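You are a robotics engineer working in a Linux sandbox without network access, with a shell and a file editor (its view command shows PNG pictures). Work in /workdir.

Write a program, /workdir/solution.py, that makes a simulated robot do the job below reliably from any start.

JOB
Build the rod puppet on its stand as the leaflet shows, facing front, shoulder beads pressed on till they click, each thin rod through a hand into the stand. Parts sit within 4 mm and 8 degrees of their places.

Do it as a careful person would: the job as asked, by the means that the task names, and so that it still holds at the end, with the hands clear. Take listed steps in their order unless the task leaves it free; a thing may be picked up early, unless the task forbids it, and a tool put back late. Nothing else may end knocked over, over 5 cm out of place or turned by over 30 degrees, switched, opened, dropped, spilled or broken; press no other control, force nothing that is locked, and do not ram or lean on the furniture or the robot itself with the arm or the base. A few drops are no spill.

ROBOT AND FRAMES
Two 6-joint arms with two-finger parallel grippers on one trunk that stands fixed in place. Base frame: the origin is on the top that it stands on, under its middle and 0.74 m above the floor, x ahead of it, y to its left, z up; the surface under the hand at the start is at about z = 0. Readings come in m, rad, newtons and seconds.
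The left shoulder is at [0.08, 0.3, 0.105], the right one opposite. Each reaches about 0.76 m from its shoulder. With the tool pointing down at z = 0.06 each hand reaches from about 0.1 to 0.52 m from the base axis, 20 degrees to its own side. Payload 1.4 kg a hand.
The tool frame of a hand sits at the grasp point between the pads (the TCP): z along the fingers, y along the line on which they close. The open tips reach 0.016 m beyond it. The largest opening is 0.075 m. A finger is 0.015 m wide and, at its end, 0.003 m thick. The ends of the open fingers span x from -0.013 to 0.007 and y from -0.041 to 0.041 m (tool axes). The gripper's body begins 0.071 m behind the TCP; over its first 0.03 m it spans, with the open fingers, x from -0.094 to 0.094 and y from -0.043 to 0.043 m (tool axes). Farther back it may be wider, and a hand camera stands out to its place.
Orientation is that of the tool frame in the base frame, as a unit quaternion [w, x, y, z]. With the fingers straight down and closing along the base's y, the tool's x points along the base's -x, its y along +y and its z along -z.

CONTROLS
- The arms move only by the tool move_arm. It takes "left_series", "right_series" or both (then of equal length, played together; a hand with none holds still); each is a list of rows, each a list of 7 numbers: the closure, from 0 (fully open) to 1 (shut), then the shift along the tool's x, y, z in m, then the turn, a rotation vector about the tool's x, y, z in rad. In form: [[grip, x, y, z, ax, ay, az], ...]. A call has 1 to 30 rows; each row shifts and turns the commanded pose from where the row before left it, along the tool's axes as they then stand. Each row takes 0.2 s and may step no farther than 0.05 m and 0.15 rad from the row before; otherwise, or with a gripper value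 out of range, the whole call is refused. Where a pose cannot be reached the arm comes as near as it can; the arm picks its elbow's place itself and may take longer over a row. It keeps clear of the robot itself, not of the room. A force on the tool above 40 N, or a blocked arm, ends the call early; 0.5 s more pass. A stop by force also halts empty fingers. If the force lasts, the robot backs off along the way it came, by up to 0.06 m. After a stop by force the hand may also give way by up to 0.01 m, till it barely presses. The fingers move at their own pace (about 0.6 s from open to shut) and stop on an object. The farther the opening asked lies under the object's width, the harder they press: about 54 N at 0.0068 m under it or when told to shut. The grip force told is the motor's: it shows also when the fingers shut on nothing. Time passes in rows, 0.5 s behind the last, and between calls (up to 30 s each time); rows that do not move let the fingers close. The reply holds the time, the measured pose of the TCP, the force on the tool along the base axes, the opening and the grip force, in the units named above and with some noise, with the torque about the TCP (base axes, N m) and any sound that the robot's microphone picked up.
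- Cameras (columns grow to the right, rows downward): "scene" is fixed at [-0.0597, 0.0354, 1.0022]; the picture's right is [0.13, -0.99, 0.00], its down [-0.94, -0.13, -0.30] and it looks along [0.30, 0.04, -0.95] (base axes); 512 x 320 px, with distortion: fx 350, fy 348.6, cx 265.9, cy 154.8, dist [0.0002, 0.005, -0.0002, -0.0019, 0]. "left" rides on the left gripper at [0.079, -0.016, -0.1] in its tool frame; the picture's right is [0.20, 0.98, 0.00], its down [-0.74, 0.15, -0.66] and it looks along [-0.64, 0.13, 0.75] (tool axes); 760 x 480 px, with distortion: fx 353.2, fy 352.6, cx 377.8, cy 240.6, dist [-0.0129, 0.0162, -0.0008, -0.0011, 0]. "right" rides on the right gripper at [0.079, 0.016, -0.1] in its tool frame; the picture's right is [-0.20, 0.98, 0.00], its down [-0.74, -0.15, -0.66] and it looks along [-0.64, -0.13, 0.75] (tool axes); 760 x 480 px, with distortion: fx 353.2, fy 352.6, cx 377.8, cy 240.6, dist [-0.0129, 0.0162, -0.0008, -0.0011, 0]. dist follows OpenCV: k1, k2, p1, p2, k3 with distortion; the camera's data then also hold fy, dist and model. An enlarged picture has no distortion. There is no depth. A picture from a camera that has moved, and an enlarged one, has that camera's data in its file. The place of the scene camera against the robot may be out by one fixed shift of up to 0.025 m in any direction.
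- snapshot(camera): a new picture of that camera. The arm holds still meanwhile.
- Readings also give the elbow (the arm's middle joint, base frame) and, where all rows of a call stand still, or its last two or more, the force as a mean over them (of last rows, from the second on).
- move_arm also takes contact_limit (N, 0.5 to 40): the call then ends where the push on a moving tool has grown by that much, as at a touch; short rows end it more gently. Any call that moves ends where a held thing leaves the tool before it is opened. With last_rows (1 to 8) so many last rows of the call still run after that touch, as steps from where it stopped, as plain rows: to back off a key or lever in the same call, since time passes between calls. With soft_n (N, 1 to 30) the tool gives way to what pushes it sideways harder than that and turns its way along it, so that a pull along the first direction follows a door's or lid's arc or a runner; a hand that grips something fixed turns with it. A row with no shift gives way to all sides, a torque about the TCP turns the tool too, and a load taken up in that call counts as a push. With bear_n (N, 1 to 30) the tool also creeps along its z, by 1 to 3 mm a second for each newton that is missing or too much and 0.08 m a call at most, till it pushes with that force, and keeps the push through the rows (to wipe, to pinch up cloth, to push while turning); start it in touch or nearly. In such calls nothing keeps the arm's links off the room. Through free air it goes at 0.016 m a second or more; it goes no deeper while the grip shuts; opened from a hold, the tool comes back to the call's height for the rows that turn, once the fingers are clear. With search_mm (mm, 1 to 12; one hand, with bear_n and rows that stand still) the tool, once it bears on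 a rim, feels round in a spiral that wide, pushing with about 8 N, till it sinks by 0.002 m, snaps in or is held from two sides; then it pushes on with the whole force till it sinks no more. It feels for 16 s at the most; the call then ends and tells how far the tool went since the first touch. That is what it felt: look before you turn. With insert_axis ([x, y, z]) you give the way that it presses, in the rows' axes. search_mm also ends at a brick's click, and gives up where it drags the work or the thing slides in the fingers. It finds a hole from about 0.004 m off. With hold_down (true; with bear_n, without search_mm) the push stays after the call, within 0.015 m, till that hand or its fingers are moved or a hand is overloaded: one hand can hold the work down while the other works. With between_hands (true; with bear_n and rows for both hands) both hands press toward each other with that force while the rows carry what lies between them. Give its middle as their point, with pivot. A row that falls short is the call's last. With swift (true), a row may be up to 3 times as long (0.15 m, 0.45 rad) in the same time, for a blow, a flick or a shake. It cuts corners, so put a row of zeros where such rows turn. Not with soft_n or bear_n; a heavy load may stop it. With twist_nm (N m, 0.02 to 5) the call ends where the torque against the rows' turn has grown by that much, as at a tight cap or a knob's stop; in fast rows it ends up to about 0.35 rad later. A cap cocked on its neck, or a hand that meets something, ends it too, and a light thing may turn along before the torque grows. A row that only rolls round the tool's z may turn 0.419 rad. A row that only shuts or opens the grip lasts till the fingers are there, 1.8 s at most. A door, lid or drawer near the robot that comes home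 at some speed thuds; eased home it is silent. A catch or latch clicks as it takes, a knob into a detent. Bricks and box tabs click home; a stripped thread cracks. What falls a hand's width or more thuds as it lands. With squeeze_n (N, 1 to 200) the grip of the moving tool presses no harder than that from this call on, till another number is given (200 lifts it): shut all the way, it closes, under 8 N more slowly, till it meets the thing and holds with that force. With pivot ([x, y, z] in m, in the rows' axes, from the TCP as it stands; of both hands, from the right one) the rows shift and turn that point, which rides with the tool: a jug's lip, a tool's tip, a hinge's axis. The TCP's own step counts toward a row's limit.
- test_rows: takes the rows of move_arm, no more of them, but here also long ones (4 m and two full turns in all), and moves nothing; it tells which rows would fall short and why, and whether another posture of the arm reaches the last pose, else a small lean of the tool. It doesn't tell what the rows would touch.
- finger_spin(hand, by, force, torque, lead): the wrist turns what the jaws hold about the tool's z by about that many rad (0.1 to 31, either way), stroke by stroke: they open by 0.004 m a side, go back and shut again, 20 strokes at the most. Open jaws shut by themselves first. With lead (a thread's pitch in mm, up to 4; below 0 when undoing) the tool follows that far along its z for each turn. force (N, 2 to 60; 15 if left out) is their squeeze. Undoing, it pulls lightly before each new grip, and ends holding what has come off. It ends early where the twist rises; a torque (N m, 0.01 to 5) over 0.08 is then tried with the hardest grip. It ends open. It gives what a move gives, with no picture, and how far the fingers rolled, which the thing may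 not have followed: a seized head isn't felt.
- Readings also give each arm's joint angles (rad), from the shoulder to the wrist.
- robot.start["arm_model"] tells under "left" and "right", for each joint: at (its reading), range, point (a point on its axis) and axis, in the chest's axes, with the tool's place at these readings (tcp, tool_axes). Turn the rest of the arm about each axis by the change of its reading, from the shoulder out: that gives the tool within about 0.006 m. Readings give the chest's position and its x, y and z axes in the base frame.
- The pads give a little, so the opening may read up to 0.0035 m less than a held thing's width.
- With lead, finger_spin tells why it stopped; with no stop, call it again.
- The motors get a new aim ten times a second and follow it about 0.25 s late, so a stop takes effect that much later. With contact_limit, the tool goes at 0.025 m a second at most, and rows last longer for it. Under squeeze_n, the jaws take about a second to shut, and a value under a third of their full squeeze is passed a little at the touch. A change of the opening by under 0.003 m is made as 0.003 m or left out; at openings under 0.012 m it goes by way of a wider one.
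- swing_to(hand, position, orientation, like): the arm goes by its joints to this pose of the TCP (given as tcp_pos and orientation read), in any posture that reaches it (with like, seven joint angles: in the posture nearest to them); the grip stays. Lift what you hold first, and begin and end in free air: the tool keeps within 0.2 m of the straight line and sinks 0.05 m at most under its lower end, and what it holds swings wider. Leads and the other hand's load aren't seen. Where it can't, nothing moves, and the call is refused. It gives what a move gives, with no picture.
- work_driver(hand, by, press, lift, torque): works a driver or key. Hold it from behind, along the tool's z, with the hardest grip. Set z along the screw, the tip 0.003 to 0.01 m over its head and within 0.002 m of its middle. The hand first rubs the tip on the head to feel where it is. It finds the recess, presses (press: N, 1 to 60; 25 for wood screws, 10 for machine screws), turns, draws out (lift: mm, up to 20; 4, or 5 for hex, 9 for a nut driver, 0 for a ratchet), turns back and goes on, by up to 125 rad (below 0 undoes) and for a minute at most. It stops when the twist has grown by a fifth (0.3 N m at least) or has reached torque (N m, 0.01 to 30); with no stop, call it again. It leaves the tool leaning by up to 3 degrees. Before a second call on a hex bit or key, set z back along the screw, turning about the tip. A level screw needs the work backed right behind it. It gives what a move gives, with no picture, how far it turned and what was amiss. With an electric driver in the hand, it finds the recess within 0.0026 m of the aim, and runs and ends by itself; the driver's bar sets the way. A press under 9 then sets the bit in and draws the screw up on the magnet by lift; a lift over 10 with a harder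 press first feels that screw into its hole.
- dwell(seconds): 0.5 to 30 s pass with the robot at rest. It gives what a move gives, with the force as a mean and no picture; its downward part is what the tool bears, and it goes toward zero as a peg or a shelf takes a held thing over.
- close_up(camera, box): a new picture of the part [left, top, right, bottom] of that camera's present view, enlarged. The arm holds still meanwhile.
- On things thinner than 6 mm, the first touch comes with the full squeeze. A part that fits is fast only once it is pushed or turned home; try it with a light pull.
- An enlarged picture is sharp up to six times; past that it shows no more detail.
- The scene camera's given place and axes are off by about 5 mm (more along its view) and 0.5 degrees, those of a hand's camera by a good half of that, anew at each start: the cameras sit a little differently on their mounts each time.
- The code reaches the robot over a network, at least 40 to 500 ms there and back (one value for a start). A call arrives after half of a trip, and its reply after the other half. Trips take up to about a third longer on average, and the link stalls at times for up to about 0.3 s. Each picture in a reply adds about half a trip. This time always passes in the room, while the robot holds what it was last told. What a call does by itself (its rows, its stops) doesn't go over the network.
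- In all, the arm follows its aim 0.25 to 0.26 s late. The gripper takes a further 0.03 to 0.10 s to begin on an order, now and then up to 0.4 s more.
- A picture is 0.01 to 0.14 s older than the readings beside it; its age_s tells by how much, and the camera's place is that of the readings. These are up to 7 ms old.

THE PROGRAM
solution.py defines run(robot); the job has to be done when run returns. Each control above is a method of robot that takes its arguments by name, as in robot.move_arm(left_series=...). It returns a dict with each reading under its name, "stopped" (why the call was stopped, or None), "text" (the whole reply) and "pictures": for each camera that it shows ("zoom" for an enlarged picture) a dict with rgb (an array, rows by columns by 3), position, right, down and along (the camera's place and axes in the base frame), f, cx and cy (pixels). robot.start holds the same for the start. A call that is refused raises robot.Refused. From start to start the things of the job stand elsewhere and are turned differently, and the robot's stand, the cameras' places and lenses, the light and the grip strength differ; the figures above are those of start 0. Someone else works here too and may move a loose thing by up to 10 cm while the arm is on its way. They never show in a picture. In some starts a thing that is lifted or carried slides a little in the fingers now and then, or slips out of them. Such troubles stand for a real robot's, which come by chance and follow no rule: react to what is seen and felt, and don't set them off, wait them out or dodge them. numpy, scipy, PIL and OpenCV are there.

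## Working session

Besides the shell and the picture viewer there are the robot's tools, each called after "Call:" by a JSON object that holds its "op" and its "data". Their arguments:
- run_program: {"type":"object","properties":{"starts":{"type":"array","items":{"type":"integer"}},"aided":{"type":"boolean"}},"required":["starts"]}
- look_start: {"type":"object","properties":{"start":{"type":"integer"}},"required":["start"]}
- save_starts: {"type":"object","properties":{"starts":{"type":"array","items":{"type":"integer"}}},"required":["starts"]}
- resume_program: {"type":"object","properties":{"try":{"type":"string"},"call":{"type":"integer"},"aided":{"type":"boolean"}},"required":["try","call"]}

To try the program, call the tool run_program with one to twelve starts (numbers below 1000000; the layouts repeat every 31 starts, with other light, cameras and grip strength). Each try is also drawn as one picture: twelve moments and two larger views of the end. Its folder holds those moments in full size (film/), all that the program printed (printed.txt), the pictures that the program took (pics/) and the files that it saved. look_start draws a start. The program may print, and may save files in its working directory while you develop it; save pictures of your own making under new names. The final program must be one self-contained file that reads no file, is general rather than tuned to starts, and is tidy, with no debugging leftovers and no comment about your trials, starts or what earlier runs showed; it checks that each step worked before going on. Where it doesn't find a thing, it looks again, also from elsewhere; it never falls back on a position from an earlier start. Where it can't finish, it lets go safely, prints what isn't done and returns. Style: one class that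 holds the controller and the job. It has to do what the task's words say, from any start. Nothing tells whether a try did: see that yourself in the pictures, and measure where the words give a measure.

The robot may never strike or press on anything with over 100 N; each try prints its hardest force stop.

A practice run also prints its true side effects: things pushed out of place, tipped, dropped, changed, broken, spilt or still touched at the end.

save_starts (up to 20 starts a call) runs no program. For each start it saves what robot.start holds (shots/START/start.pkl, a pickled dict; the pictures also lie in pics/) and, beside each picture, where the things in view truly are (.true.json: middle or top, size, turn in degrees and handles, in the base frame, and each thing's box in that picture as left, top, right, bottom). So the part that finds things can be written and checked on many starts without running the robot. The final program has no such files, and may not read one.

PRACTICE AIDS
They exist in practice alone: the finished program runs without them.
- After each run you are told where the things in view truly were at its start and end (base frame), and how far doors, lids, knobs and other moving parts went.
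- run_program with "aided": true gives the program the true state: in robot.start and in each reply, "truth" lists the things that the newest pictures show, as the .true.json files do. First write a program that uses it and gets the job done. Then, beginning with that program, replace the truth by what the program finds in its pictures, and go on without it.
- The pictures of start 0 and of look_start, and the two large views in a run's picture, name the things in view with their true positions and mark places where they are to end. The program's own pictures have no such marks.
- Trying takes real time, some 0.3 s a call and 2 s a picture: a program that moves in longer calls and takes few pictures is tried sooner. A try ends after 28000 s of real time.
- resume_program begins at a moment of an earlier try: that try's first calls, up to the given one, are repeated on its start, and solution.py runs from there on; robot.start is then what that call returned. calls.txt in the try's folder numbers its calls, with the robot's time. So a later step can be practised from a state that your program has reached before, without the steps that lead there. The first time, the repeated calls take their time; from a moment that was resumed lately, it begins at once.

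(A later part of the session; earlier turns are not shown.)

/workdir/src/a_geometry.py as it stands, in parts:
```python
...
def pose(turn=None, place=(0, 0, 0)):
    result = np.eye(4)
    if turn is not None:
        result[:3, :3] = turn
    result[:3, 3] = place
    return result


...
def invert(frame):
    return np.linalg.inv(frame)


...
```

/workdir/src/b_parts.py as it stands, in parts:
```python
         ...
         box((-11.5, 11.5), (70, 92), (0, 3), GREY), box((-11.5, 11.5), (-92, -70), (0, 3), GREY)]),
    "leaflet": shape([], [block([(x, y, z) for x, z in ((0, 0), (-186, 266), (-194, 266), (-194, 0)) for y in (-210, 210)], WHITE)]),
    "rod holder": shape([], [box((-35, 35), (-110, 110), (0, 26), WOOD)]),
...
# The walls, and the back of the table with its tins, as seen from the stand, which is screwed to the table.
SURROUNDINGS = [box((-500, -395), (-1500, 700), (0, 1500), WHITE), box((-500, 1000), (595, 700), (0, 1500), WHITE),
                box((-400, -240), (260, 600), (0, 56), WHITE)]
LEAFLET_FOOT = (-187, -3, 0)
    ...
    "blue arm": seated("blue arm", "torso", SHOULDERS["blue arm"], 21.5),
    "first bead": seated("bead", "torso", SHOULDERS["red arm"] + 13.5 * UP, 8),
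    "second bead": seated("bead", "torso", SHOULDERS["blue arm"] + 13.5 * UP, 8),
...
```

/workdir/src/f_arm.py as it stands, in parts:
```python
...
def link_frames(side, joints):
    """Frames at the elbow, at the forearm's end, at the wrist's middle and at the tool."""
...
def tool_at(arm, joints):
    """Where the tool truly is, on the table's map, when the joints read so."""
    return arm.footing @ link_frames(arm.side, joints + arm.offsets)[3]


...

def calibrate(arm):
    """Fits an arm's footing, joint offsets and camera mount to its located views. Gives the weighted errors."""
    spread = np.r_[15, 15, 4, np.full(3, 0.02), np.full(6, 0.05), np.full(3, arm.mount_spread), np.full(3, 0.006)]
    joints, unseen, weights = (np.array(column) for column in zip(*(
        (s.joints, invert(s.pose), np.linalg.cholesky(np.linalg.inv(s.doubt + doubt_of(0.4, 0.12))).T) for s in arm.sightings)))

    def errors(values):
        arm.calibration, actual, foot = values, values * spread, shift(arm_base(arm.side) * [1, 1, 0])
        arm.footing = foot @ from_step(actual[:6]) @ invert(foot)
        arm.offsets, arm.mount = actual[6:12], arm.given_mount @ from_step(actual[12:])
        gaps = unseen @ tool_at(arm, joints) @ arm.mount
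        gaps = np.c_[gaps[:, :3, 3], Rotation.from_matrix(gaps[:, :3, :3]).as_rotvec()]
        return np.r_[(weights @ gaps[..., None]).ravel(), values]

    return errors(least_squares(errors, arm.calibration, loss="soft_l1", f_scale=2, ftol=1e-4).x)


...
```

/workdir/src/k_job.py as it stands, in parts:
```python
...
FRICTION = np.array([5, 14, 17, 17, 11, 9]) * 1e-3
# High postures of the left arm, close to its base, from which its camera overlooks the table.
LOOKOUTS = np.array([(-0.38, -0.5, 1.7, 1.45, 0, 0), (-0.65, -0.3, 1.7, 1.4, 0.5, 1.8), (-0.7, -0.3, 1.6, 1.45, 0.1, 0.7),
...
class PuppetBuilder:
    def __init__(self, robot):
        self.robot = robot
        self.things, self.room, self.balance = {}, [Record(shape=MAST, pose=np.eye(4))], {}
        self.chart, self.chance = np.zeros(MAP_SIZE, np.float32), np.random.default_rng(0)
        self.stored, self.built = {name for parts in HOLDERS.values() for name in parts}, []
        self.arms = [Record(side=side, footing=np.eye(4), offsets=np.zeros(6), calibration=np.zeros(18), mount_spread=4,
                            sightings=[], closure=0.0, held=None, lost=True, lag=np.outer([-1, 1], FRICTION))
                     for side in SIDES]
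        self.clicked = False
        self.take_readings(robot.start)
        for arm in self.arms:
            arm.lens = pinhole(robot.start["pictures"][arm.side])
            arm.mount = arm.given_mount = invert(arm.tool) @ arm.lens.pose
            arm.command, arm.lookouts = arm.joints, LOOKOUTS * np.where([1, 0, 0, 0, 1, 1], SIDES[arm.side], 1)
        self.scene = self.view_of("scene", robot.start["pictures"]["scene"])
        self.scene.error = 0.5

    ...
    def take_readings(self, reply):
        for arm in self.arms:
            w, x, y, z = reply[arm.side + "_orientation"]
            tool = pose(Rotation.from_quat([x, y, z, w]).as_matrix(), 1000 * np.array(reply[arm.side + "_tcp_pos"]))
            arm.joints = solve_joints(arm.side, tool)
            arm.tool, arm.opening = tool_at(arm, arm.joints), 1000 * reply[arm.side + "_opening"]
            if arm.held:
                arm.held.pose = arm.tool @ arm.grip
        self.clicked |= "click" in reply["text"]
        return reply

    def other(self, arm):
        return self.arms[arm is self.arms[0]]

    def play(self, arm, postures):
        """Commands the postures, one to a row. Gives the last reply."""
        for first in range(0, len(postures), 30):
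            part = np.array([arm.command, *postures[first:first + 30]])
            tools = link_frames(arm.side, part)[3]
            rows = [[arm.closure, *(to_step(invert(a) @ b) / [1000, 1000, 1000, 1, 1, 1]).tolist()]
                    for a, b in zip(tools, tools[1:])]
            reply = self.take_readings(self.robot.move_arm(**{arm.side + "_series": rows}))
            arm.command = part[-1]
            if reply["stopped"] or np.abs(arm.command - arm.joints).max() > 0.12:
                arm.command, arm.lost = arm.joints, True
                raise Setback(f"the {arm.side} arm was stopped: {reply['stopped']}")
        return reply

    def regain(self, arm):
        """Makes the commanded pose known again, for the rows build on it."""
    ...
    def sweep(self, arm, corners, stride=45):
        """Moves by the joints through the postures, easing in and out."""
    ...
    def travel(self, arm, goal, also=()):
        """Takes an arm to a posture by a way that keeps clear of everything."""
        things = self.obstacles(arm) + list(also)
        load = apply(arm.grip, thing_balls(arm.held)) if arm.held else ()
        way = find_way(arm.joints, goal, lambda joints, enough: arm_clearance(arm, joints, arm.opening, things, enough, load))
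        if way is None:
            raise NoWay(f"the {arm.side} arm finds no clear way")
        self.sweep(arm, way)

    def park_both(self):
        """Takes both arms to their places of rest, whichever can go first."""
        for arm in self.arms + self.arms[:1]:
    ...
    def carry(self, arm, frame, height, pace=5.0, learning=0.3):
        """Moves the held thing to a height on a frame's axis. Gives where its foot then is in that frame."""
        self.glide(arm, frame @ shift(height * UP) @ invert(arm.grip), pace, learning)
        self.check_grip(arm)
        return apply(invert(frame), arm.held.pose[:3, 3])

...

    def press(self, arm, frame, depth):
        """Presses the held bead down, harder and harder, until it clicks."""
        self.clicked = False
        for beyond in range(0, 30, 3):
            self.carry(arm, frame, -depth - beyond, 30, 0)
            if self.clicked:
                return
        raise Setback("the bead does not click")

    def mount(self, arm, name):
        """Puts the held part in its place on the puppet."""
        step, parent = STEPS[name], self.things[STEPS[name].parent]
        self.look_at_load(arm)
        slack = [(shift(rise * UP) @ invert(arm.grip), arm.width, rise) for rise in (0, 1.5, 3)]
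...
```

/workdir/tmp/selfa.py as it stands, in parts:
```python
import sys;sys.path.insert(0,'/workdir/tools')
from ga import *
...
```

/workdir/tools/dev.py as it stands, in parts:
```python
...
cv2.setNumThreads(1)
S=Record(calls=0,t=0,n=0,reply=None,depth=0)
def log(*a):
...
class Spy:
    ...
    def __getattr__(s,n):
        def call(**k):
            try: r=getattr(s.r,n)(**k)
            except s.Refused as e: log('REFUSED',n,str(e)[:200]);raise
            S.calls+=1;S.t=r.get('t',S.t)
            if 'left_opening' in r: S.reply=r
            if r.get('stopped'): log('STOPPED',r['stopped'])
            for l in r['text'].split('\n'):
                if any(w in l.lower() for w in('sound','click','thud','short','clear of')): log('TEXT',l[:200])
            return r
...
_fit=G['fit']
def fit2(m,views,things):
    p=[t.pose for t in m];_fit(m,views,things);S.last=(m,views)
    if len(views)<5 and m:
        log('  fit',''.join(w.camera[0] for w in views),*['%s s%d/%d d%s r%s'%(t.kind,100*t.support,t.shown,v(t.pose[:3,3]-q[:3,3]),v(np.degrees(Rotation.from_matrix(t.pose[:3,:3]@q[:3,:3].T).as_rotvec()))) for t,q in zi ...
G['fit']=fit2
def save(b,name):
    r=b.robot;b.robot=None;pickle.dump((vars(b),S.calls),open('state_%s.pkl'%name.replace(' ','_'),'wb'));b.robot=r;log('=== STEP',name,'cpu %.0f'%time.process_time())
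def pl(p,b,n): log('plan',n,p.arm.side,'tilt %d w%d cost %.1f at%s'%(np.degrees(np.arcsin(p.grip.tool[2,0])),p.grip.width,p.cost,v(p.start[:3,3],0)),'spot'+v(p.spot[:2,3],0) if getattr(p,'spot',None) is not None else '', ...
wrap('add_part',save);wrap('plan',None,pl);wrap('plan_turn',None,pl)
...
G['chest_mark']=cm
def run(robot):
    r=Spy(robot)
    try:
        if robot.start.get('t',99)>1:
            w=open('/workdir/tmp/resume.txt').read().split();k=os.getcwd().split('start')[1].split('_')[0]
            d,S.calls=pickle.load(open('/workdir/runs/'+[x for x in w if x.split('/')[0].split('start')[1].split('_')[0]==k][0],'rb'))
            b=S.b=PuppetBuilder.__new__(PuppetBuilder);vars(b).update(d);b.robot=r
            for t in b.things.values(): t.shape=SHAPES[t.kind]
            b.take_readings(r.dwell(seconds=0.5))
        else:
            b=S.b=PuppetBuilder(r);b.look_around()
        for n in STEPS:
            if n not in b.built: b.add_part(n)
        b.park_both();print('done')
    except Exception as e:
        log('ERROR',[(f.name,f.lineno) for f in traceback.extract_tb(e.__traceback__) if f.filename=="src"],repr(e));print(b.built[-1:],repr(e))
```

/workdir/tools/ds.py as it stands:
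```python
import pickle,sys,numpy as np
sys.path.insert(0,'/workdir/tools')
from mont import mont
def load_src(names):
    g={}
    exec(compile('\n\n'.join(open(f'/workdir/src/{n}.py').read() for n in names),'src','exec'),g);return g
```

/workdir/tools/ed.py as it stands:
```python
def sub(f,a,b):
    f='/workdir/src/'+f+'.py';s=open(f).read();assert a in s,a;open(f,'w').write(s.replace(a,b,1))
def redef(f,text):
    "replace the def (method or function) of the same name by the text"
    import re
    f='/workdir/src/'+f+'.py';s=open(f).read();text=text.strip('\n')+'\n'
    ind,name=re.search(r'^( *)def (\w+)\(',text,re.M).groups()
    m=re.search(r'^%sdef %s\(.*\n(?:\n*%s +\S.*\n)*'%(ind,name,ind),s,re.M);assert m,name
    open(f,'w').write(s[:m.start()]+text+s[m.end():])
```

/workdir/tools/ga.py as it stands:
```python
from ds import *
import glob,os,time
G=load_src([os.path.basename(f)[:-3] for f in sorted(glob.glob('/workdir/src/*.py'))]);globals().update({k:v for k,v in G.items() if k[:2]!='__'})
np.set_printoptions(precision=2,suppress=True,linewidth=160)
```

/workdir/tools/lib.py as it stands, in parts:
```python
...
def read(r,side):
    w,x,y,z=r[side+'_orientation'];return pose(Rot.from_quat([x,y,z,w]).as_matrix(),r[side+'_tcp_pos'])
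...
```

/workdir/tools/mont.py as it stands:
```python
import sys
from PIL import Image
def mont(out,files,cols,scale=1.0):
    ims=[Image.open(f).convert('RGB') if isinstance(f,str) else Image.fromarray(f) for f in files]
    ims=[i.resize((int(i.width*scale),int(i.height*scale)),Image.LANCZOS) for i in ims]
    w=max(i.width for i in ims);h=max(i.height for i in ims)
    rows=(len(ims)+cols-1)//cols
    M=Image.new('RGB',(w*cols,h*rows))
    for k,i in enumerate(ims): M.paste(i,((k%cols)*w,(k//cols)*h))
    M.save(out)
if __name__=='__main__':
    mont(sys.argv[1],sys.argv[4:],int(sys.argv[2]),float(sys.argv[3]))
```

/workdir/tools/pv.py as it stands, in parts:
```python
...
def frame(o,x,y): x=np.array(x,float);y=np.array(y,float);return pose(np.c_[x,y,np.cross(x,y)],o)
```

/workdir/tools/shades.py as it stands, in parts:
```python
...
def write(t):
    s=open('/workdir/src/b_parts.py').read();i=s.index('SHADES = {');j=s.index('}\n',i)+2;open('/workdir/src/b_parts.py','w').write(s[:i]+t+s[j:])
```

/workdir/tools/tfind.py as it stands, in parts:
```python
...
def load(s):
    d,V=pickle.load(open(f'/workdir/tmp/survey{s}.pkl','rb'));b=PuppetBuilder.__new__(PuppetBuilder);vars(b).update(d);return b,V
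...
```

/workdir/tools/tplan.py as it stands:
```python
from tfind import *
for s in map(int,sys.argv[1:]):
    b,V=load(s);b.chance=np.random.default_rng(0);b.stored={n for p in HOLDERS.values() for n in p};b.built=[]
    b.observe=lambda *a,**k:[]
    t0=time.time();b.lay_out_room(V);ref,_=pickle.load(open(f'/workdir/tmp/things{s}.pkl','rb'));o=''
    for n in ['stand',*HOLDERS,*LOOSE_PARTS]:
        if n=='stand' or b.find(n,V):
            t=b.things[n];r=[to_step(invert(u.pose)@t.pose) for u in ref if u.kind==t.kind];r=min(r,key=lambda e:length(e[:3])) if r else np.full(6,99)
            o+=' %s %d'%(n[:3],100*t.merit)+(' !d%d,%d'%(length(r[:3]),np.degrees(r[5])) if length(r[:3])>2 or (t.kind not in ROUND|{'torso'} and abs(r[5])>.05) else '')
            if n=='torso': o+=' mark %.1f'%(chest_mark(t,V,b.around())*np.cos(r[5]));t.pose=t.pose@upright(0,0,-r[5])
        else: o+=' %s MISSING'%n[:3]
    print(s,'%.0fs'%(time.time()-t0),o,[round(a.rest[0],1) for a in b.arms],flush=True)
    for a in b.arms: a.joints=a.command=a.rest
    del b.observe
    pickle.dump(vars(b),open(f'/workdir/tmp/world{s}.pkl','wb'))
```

View /workdir/runs/011_start0/film.png

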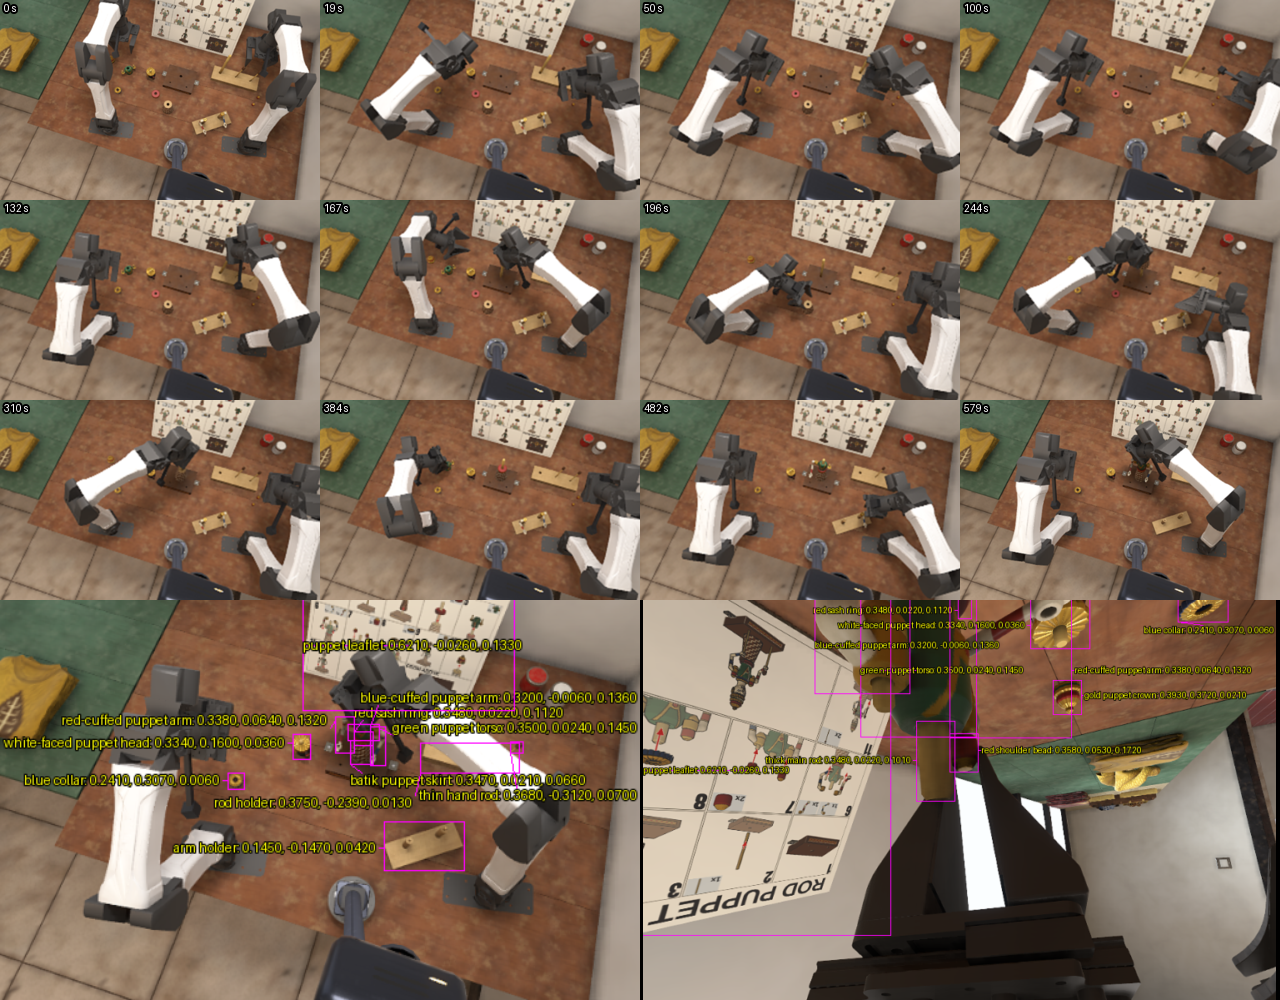

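```bash
cd /workdir && grep -v "^.\{10\}  fit" runs/011_start4/log.txt | sed -n '1,/STEP main rod/p' | cut -c1-90 | awk '{printf "%s | ",$0}' | tr -s ' '; echo; sed -n '/STEP skirt/,$p' runs/011_start4/log.txt | cut -c1-170; python tools/mont.py tmp/m.jpg 1 0.8 runs/011_start0/ov/0171_sash.jpg runs/011_start0/ov/0336_bead.jpg
```

```text
 47 74 find stand True ('0.57', '(352 -72 0)') | 47 74 find rod holder True ('0.68', '(382 -370 0)') | 47 74 find arm holder True ('0.71', '(238 -343 0)') | 47 74 find skirt True ('0.64', '(246 198 0)') | 47 74 find torso True ('0.57', '(264 375 0)') | 47 74 find head True ('0.51', '(230 10 0)') | 47 74 find crown True ('0.42', '(502 179 0)') | 47 74 find sash True ('0.70', '(126 30 0)') | 47 74 find collar True ('0.63', '(176 -59 -0)') | 47 74 find first bead False ('0.02', '(278 353 0)') | 47 74 find second bead False ('0.02', '(278 353 0)') | 49 104 explore 0 [('right', True)] | 49 104 find first bead False ('0.14', '(39 -451 -0)') | 49 104 find second bead False ('0.14', '(39 -451 -0)') | 54 120 explore 1 [('right', True), ('right', 0)] | 54 120 find first bead True ('0.34', '(39 -452 -0)') | 54 120 find second bead False ('0.08', '(209 -507 0)') | 58 138 explore 0 [('right', True)] | 58 138 find second bead False ('0.18', '(209 -507 -0)') | 62 148 explore 1 [('right', True), ('right', 0)] | 62 148 find second bead True ('0.32', '(209 -507 -0)') | 62 148 chest 0.00 | 65 154 chest 0.92 | 66 160 TEXT left hand out of reach, approached as far as the arm can: row 23 (row 23: t | 68 160 chest 0.80 | 68 160 === STEP main rod cpu 39 | 
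 123  260 === STEP skirt cpu 47
 125  270 plan skirt left tilt -59 w39 cost 6.0 at(246 198 0)  ()
 129  278   fit l skirt s72/132 d(0.3 0.0 0.1) r(-0.0 -0.0 -0.0)
 133  283   fit l skirt s57/126 d(0.3 -0.7 0.1) r(-0.0 0.0 -0.0)
 137  291 picked op 36.3 off (12.4 0.0 -6.0)
 141  296   fit l skirt s67/147 d(0.0 1.4 2.0) r(1.3 -0.3 0.0)
 147  310   fit srr main rod s75/153 d(0.0 0.1 -0.1) r(-0.1 -0.1 -0.0) skirt s38/207 d(0.5 -4.0 2.0) r(-0.8 -0.5 0.1)
 147  310   fit srr main rod s74/157 d(0.2 0.0 -0.1) r(-0.1 -0.1 -0.0) skirt s48/181 d(10.7 -4.8 3.5) r(-2.2 -8.0 0.2)
 147  310  measured (-12.0 0.4 35.9) tilt (-8.2 3.5) (-0.1 -0.0)
 148  313   carry 7.0 (-0.1 -0.7 20.6) F (-3 7 -5) op 36.3
 152  320   fit rsr main rod s81/161 d(-0.3 0.7 0.1) r(0.1 -0.0 0.0) skirt s50/312 d(-3.8 -1.7 1.3) r(0.6 4.5 0.1)
 152  320  measured (-0.1 3.3 22.0) tilt (3.8 0.2) (-0.1 -0.1)
 153  322   carry 7.0 (-0.8 2.7 11.4) F (4 -6 5) op 36.3
 157  331   fit rr main rod s61/93 d(-0.4 -4.8 0.3) r(-1.4 -0.1 -0.0) skirt s53/264 d(-0.5 -0.2 -0.7) r(0.2 1.6 0.1)
 157  331  measured (0.8 2.4 11.3) tilt (0.9 -1.5) (-0.2 1.4)
 158  333   carry 7.0 (1.8 -0.8 11.8) F (2 -7 4) op 36.3
 162  343   fit rr main rod s64/109 d(-1.5 1.2 0.0) r(0.4 0.7 -0.0) skirt s59/268 d(-0.9 -0.6 0.4) r(0.1 -0.1 0.0)
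 162  343  measured (0.6 -0.8 12.7) tilt (-0.5 1.1) (0.4 0.9)
 163  344   carry 7.0 (3.9 3.7 5.1) F (-4 5 -6) op 36.3
 166  351   fit rr main rod s64/86 d(0.7 -1.0 0.1) r(-0.1 -0.3 0.0) skirt s58/250 d(-2.0 0.4 0.3) r(-0.3 1.0 -0.0)
 166  351  measured (7.1 -0.2 5.8) tilt (2.0 0.4) (0.2 1.0)
 167  353   carry 4.0 (-1.5 2.2 9.9) F (3 -6 5) op 36.3
 168  355   carry 3.0 (-0.8 -0.7 9.5) F (2 -7 4) op 36.3
 169  357   carry 2.5 (-0.6 -1.1 9.0) F (2 -8 5) op 36.3
 170  359   carry 2.0 (-1.5 -0.5 9.5) F (1 -4 2) op 36.3
 171  360   carry 2.0 (-1.8 -0.6 8.2) F (1 -2 2) op 36.3
 172  363   carry -5.5 (-1.4 0.2 -1.1) F (2 -6 4) op 36.3
 173  365   carry -8.5 (-1.2 -1.0 -4.3) F (1 -6 5) op 36.3
 174  366   carry -16.3 (-2.2 0.8 -11.7) F (3 -6 4) op 36.3
 175  368   carry -23.7 (-1.0 -1.9 -20.6) F (1 -6 5) op 36.3
 176  370   carry -32.6 (-3.2 0.5 -29.4) F (3 -6 4) op 36.3
 177  372   carry -41.4 (-0.4 -1.6 -38.7) F (2 -8 3) op 36.3
 178  374   carry -50.7 (-1.7 -0.1 -38.2) F (2 -3 4) op 36.3
 178  374 SETBACK add_part Setback the skirt sticks on its way down
 178  374 ERROR [('add_part', 1892), ('mount', 1852), ('lower', 1821)] Setback('the skirt sticks on its way down')
```

View /workdir/tmp/m.jpg

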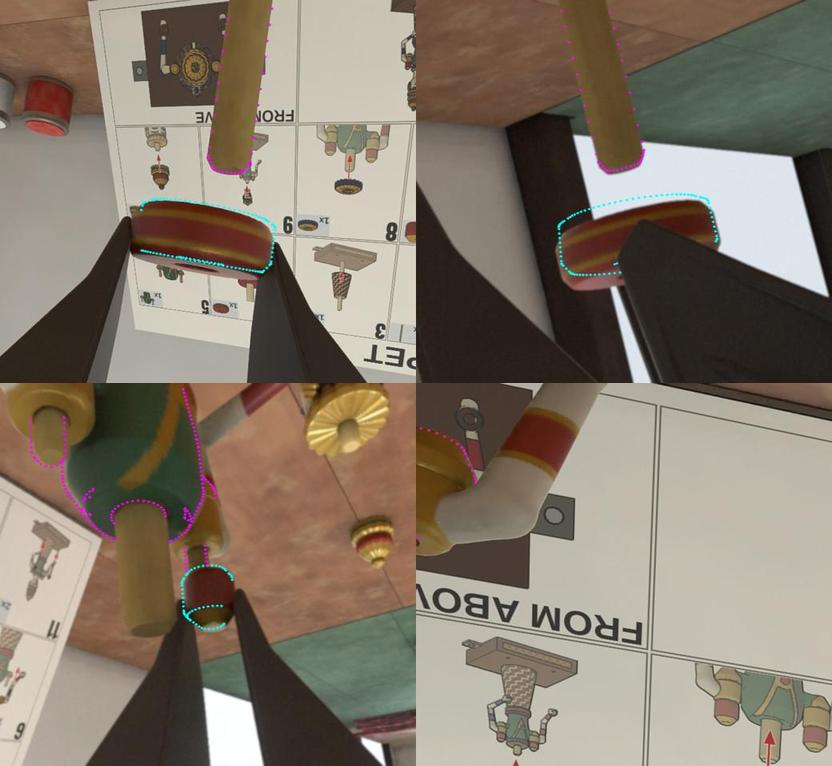

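```bash
cd /workdir && grep TEXT runs/011_start4/log.txt; sed -n 66,68p runs/011_start4/calls.txt | cut -c1-400; cat tools/replay.py; ls runs/011_start0/pics | wc -l; du -sh runs
```

```text
  66  160 TEXT left hand out of reach, approached as far as the arm can: row 23 (row 23: the arm would meet the robot's body; short by 0.007 m and 0.035 rad)
66 159.9 s move_arm
67 160.1 s snapshot
68 160.4 s close_up
from ga import *
import json
from PIL import Image
def picture(f):
    p=json.load(open(f[:-4]+'.json'));p['rgb']=np.array(Image.open(f).convert('RGB'));return p
class Fake:
    def __init__(s,run,start):
        s.start=pickle.load(open(f'/workdir/shots/{start}/start.pkl','rb'));s.files=[f for f in sorted(glob.glob(f'/workdir/runs/{run}/pics/*.png')) if '/000_' not in f]
    def snapshot(s,camera):
        p=picture(s.files.pop(0))
        for a in s.b.arms:
            if a.side==camera:
                a.joints=solve_joints(camera,pinhole(p).pose@invert(a.m0));a.tool=tool_at(a,a.joints)
        return {'pictures':{camera:p}}
    def close_up(s,camera,box): return {'pictures':{'zoom':picture(s.files.pop(0))}}
def survey(run,start):
    r=Fake(run,start);b=r.b=PuppetBuilder(r)
    for a in b.arms: a.m0=a.mount
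    def sweep(arm,c,*k): arm.joints=arm.command=np.array(c[-1])
    b.sweep=sweep;b.regain=lambda a:None
    V=b.survey();del b.sweep,b.regain;b.robot=None
    return b,V
if __name__=='__main__':
  for s in map(int,sys.argv[1:]):
    t=time.time();b,V=survey(f'008_start{s}',s)
    print(s,'%.1f'%(time.time()-t),[len(v.pixels)*v.located for v in V if v.camera!='scene'],[(to_step(invert(shift(arm_base(a.side)))@a.footing@shift(arm_base(a.side)))[:3],np.sqrt(np.mean(calibrate(a)**2)).round(2)) for a in b.arms])
    pickle.dump((vars(b),V),open(f'/workdir/tmp/survey{s}.pkl','wb'))
228
1.4G	runs
```

```bash
cd /workdir && df -h . | tail -1 && rm -rf runs/00[1-7]_*/pics && cat > tmp/e1.py <<'E'
import sys;sys.path.insert(0,'/workdir/tools')
from ed import *
s=open('/workdir/tools/dev.py').read()
s=s.replace('''    p=[t.pose for t in m];_fit(m,views,things);S.last=(m,views)
    if len(views)<5 and m:
''','''    p=[t.pose for t in m];dd=[t.doubt for t in m];_fit(m,views,things)
    if S.steps and m:
        os.makedirs('fits',exist_ok=True)
        V=[Record(**{**vars(w),'order':0,'sighting':0,'rgb':cv2.imencode('.jpg',w.rgb[...,::-1],[cv2.IMWRITE_JPEG_QUALITY,97,cv2.IMWRITE_JPEG_SAMPLING_FACTOR,cv2.IMWRITE_JPEG_SAMPLING_FACTOR_444])[1]}) for w in views]
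        f='fits/%04d_%s.pkl'%(S.calls,m[-1].kind.replace(' ',''))
        if not os.path.exists(f): pickle.dump((m,V,things,list(zip(p,dd))),open(f,'wb'))
''').replace("depth=0)","steps=0,plays=[])").replace("def save(b,name):\n","def save(b,name):\n    S.steps+=1\n")
s=s.replace("def run(robot):",'''_play=PuppetBuilder.play
def play2(b,arm,P,*a,**k):
    q0,c0=arm.joints,arm.command
    try: return _play(b,arm,P,*a,**k)
    finally:
        r=S.reply;S.plays.append(dict(call=S.calls,side=arm.side,q0=q0,c0=c0,P=np.array(P),q=arm.joints,F=r[arm.side+'_contact_force'],T=r[arm.side+'_ft_torque'],raw=r[arm.side+'_joint angles'],by=[f.name for f in traceback.extract_stack() if f.filename=='src'],held=arm.held and arm.held.kind,text=r['text'],other=b.other(arm).joints))
PuppetBuilder.play=play2
def run(robot):''')
s+="    pickle.dump(S.plays,open('plays.pkl','wb'))\n"
open('/workdir/tools/dev.py','w').write(s)
sub('b_parts','for y in (-210, 210)], WHITE)','for y in (-210, 210)], NOTHING)')
sub('b_parts','''(0, 1500), WHITE), box((-500, 1000), (595, 700), (0, 1500), WHITE),
                box((-400, -240), (260, 600), (0, 56), WHITE)]''','''(0, 1500), NOTHING), box((-500, 1000), (595, 700), (0, 1500), NOTHING),
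                box((-400, -240), (260, 600), (0, 56), NOTHING)]''')
sub('k_job','Record(shape=MAST, pose=np.eye(4))','Record(shape=MAST, pose=np.eye(4), berth=15)')
sub('k_job','''            arm.command = part[-1]
''','''            arm.command, arm.lost = part[-1], arm.lost or "out of reach" in reply["text"]
''')
sub('k_job','''        self.sweep(arm, way)
''','''        self.sweep(arm, way)
        if arm.lost:
            self.regain(arm)
''')
redef('k_job','''
    def press(self, arm, frame, depth):
        """Presses the held bead down, harder and harder, until it clicks."""
        self.clicked = False
        self.carry(arm, frame, -depth, 2, 0)
        start, rest = arm.command, arm.joints
        lean = -frame[:3, 2] @ point_slopes(arm, rest, arm.held.pose[:3, 3]) / STIFFNESS
        for force in range(5, 31, 5):
            self.play(arm, np.linspace(arm.command, start + force * lean, 4)[1:])
            if self.clicked:
                break
        self.play(arm, np.linspace(arm.command, start, 5)[1:])
''')
sub('f_arm','''def calibrate(arm):''','''def point_slopes(arm, joints, point):
    """How a point that rides with the tool moves for each joint's turn: a column to a joint."""
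    moved = tool_at(arm, joints + 1e-5 * np.eye(6)) @ invert(tool_at(arm, joints)) @ [*point, 1]
    return (moved[:, :3] - point).T / 1e-5


def calibrate(arm):''')
sub('k_job','# High postures','STIFFNESS = np.array([80, 80, 80, 10, 10, 10]) * 1e3\n# High postures')
E
python tmp/e1.py; sed -i "s/if n=='stand' or b.find(n,V):/if n=='stand' or (b.find(n,V) and n in b.things):/" tools/tplan.py; ls runs/011_start0/pics | grep png | sed -n '55,80p' | tr '\n' ' '; echo 011_start0/state_first_bead.pkl > tmp/resume.txt
```

```text
/dev/vda        252G  3.8G   78G   5% /
142_zoom.png 144_zoom.png 147_zoom.png 176_zoom.png 177_zoom.png 183_left.png 184_zoom.png 187_left.png 188_zoom.png 196_zoom.png 199_zoom.png 201_zoom.png 203_zoom.png 204_zoom.png 214_zoom.png 215_zoom.png 235_zoom.png 236_zoom.png 242_left.png 243_zoom.png 246_left.png 247_zoom.png 255_zoom.png 257_zoom.png 259_zoom.png 261_zoom.png 
```

Call:
{"op": "resume_program", "data": {"try": "011_start0", "call": 311}}

```text
start 0: the program ran to its end; ended at 563 s after 29 calls; force stops 0; side effects: puppet bead0 is still touched; picture: runs/012_start0/film.png
truly, at the start (base frame, m): thick main rod middle [0.392, -0.166, 0.101], turned -99.0 degrees; batik puppet skirt middle [0.185, 0.06, 0.039], turned -83.0 degrees; red sash ring middle [0.247, 0.126, 0.007], turned 142.0 degrees; green puppet torso middle [0.341, 0.271, 0.027], turned -53.0 degrees; blue collar middle [0.241, 0.307, 0.006], turned -45.0 degrees; white-faced puppet head middle [0.334, 0.16, 0.036], turned 126.0 degrees; gold puppet crown middle [0.393, 0.372, 0.021], turned 37.0 degrees; red-cuffed puppet arm middle [0.117, -0.109, 0.054], turned -64.0 degrees; thin hand rod middle [0.379, -0.243, 0.07],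 turned -99.0 degrees; blue-cuffed puppet arm middle [0.157, -0.192, 0.054], turned -64.0 degrees; thin hand rod middle [0.368, -0.312, 0.07], turned -99.0 degrees; red shoulder bead middle [0.26, -0.335, 0.008], turned -99.0 degrees; red shoulder bead middle [0.298, -0.358, 0.008], turned 131.0 degrees; rod holder middle [0.375, -0.239, 0.013], turned -99.0 degrees; red paint tin middle [0.604, -0.388, 0.025], turned -99.0 degrees; white paint tin middle [0.568, -0.449, 0.025], turned -59.0 degrees
truly, at the end (base frame, m): thick main rod middle [0.346, 0.02, 0.101], turned -68.0 degrees; batik puppet skirt middle [0.346, 0.019, 0.065], turned -23.0 degrees; red sash ring middle [0.346, 0.019, 0.111], turned 82.0 degrees; green puppet torso middle [0.347, 0.02, 0.145], turned -105.0 degrees; blue collar middle [0.241, 0.307, 0.006], turned -45.0 degrees; white-faced puppet head middle [0.334, 0.16, 0.036], turned 126.0 degrees; gold puppet crown middle [0.393, 0.372, 0.021], turned 37.0 degrees; red-cuffed puppet arm middle [0.335, 0.061, 0.131], turned -107.0 degrees; blue-cuffed puppet arm middle [0.317, -0.011, 0.134], turned -100.0 degrees; thin hand rod middle [0.368, -0.312, 0.07], turned -99.0 degrees; red shoulder bead middle [0.354, 0.049, 0.17], turned 31.0 degrees; puppet leaflet middle [0.621, -0.026, 0.133], turned -99.0 degrees; arm holder middle [0.145, -0.147, 0.042], turned -64.0 degrees; rod holder middle [0.375, -0.239, 0.013], turned -99.0 degrees
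['blue arm'] Setback('the right arm was stopped: None')
```

```bash
cd /workdir && tail -14 runs/012_start0/log.txt | cut -c1-200; cat > tmp/pl.py <<'E'
import sys;sys.path.insert(0,'/workdir/tools')
from ga import *
def J6(side,q):
    T=link_frames(side,q)[3];M=link_frames(side,q+1e-5*np.eye(6))[3]
    return np.r_[(M[:,:3,3]-T[:3,3]).T/1e-2,Rotation.from_matrix(M[:,:3,:3]@T[:3,:3].T).as_rotvec().T/1e-5]
if __name__=='__main__':
  P=pickle.load(open(f'runs/{sys.argv[1]}/plays.pkl','rb'))
  for p in P[-int(sys.argv[2]):]:
    tau=-J6(p['side'],p['q']).T@np.r_[p['F'],p['T']]
    print(p['call'],p['by'][-1],((p['P'][-1]-p['q'])*1000).round(),tau,p['F'],link_frames(p['side'],p['q'])[3][:3,3].round(1))
  print(P[-1]['text'][:1200])
E
python tmp/pl.py 012_start0 14
```

```text
 318  535   fit r bead s79/85 d(-0.1 0.2 0.0) r(0.0 -0.0 0.0)
 322  539   fit r bead s85/81 d(-0.2 -0.2 -0.0) r(0.0 0.0 -0.0)
 324  542 picked op 12.4 off (-0.5 0.0 -0.8)
 328  547   fit r bead s85/49 d(-0.1 -0.0 0.3) r(-0.9 -0.2 0.0)
 331  553   fit rl torso s46/250 d(-0.5 0.2 -0.0) r(0.2 0.0 -2.0) bead s75/68 d(-0.1 0.4 0.2) r(-0.6 0.5 0.0)
 331  553  measured (2.9 -0.9 20.7) tilt (0.8 -0.3) (0.1 0.2)
 332  555   carry 7.0 (-1.8 0.9 0.8) F (5 6 4) op 12.4
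 334  555   fit rl torso s43/251 d(0.8 -0.3 -0.0) r(0.0 -0.6 -0.1) bead s63/82 d(-1.3 1.5 -0.3) r(0.1 0.3 -0.0)
 334  555  measured (0.5 -0.1 0.5) tilt (1.2 1.0) (-0.5 0.2)
 335  557   carry 4.0 (0.2 0.0 -1.5) F (5 5 4) op 12.4
 336  559   carry -3.5 (-0.2 -0.5 -6.3) F (4 6 4) op 12.4
 337  560   carry -8.0 (0.6 -1.8 -6.8) F (5 5 5) op 12.4
 340  563 SETBACK add_part Setback the right arm was stopped: None
 340  563 ERROR [('add_part', 1904), ('mount', 1862), ('press', 1839), ('play', 1269)] Setback('the right arm was stopped: None')
320 glide [  4.   4.  16. -10. -19.  11.] [ 0.16  0.37  0.66 -0.    0.26  0.1 ] [0.5, -1.1, 2.7] [ 262.4 -333.5   30.5]
323 glide [  5.   4.  17. -13. -21.   8.] [0.07 0.27 0.52 0.02 0.16 0.07] [0.5, -0.6, 2.0] [ 261.4 -333.8   23.4]
324 open_to [-0. -1. -6.  6.  1.  0.] [ 0.17  0.02 -0.21 -0.23  0.12  0.04] [-1.0, -0.6, 0.6] [ 261.7 -334.    23.4]
325 glide [ -1.  -8. -23.  21.   0.   4.] [-0.05 -0.62 -0.88  0.07 -0.25 -0.03] [0.3, 0.0, -4.1] [ 262.9 -334.    36.8]
326 glide [ -1. -13. -23.  22.   1.   3.] [ 0.14 -0.46 -0.91 -0.19 -0.11 -0.  ] [-0.8, -0.5, -2.7] [ 262.9 -334.1   48. ]
327 glide [ -1.  -9. -25.  20.   1.   3.] [ 0.02 -0.57 -0.68  0.15 -0.21 -0.06] [0.9, -0.2, -3.6] [ 262.1 -334.3   64.2]
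329 sweep [  2.  19. -23.  20. -14. -12.] [ 0.35 -1.18 -2.72 -2.24  0.09 -0.07] [-4.6, -6.7, -4.9] [348.9  45.9 214.2]
332 glide [ -4. -24.  18. -21. -11. -15.] [ 0.05  0.93  2.38  1.92 -0.07 -0.01] [4.8, 5.5, 3.9] [352.4  43.4 194.5]
335 glide [  1. -19.   7. -10.  -9. -14.] [ 0.3   0.79  2.24  1.79  0.05 -0.02] [5.0, 5.0, 3.6] [352.3  43.1 192.5]
336 glide [ -4. -21.  13. -14.  15. -11.] [-0.09  1.06  2.56  1.96 -0.01 -0.03] [4.5, 5.9, 4.1] [352.9  43.3 187.6]
337 glide [  0. -13.  12.  -6. -12.  -3.] [0.3  1.36 2.65 1.86 0.08 0.07] [4.8, 4.6, 4.6] [352.6  44.7 187. ]
338 press [ -1.  16.  26.  55. -16.  -1.] [-0.27  2.96  3.59  1.9  -0.15 -0.02] [2.8, 4.3, 7.9] [352.4  44.6 185.5]
339 press [ -3.  43.  44. 110. -18.  -2.] [0.38 4.38 4.45 1.95 0.02 0.07] [3.2, 2.3, 10.9] [351.7  44.5 183.9]
340 press [ -2.  72.  57. 166. -24.   0.] [ 0.11  6.29  5.76  2.18 -0.05  0.04] [2.0, 1.9, 15.0] [350.8  43.4 181.4]
t: 563.3
left_tcp_pos: [0.2206, 0.2974, 0.2527]
left_orientation: [0.273, 0.0, 0.962, -0.004]
left_contact_force: [-0.1, -0.5, 1.9]
left_ft_torque: [-0.07, -0.06, 0.05]
left_opening: 0.0448
left_gripper_force: 0.0
left_joint angles: [0.01, -0.59, 0.0, 1.735, 1.442, 1.569, 0.01]
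left_elbow: [-0.0671, 0.3011, 0.324]
right_tcp_pos: [0.3508, 0.0434, 0.1814]
right_orientation: [0.27, -0.472, 0.829, 0.13]
right_contact_force: [2.0, 1.9, 15.0]
right_ft_torque: [0.08, 0.02, 0.02]
right_opening: 0.0124
right_gripper_force: 54.0
right_joint angles: [0.86, 0.311, 0.0, 1.311, 0.913, 1.511, -0.155]
right_elbow: [0.126, -0.223, 0.3562]
right joints allow a turn about the tool's z of: [2.269, -1.92]
chest position: [-0.0001, -0.0, 0.105]
chest axes: [[1.0, 0.0, 0.0002], [0.0, 1.0, 0.0], [-0.0002, 0.0, 1.0]]
heard: snap
```

```bash
cd /workdir && cat > tmp/e1.py <<'E'
import sys;sys.path.insert(0,'/workdir/tools')
from ed import *
sub('k_job','def play(self, arm, postures):','def play(self, arm, postures, slack=0.12):')
sub('k_job','np.abs(arm.command - arm.joints).max() > 0.12','np.abs(arm.command - arm.joints).max() > slack')
sub('k_job','start + force * lean, 4)[1:])','start + force * lean, 4)[1:], slack=1)')
sub('k_job','self.clicked |= "click" in reply["text"]','self.clicked |= any(sound in reply["text"].partition("heard:")[2] for sound in ("snap", "click"))')
sub('b_parts','13.5 * UP, 8)','13 * UP, 8.5)');sub('b_parts','13.5 * UP, 8)','13 * UP, 8.5)')
E
python tmp/e1.py; sed -i "s/'sound','click','thud','short','clear of'/'heard','short','clear of'/" tools/dev.py; python - <<'E'
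from PIL import Image
import glob
a=Image.open('/workdir/runs/011_start0/pics/'+sorted(f.split('/')[-1] for f in glob.glob('/workdir/runs/011_start0/pics/*.png'))[0])
F=[f for f in sorted(glob.glob('/workdir/runs/011_start0/pics/*.png')) if 183<int(f.split('/')[-1][:3])<202]
print(F)
E
python tools/mont.py tmp/m.jpg 2 0.7 runs/011_start0/pics/{188,196,199,201}_zoom.png
```

```text
['/workdir/runs/011_start0/pics/184_zoom.png', '/workdir/runs/011_start0/pics/187_left.png', '/workdir/runs/011_start0/pics/188_zoom.png', '/workdir/runs/011_start0/pics/196_zoom.png', '/workdir/runs/011_start0/pics/199_zoom.png', '/workdir/runs/011_start0/pics/201_zoom.png']
```

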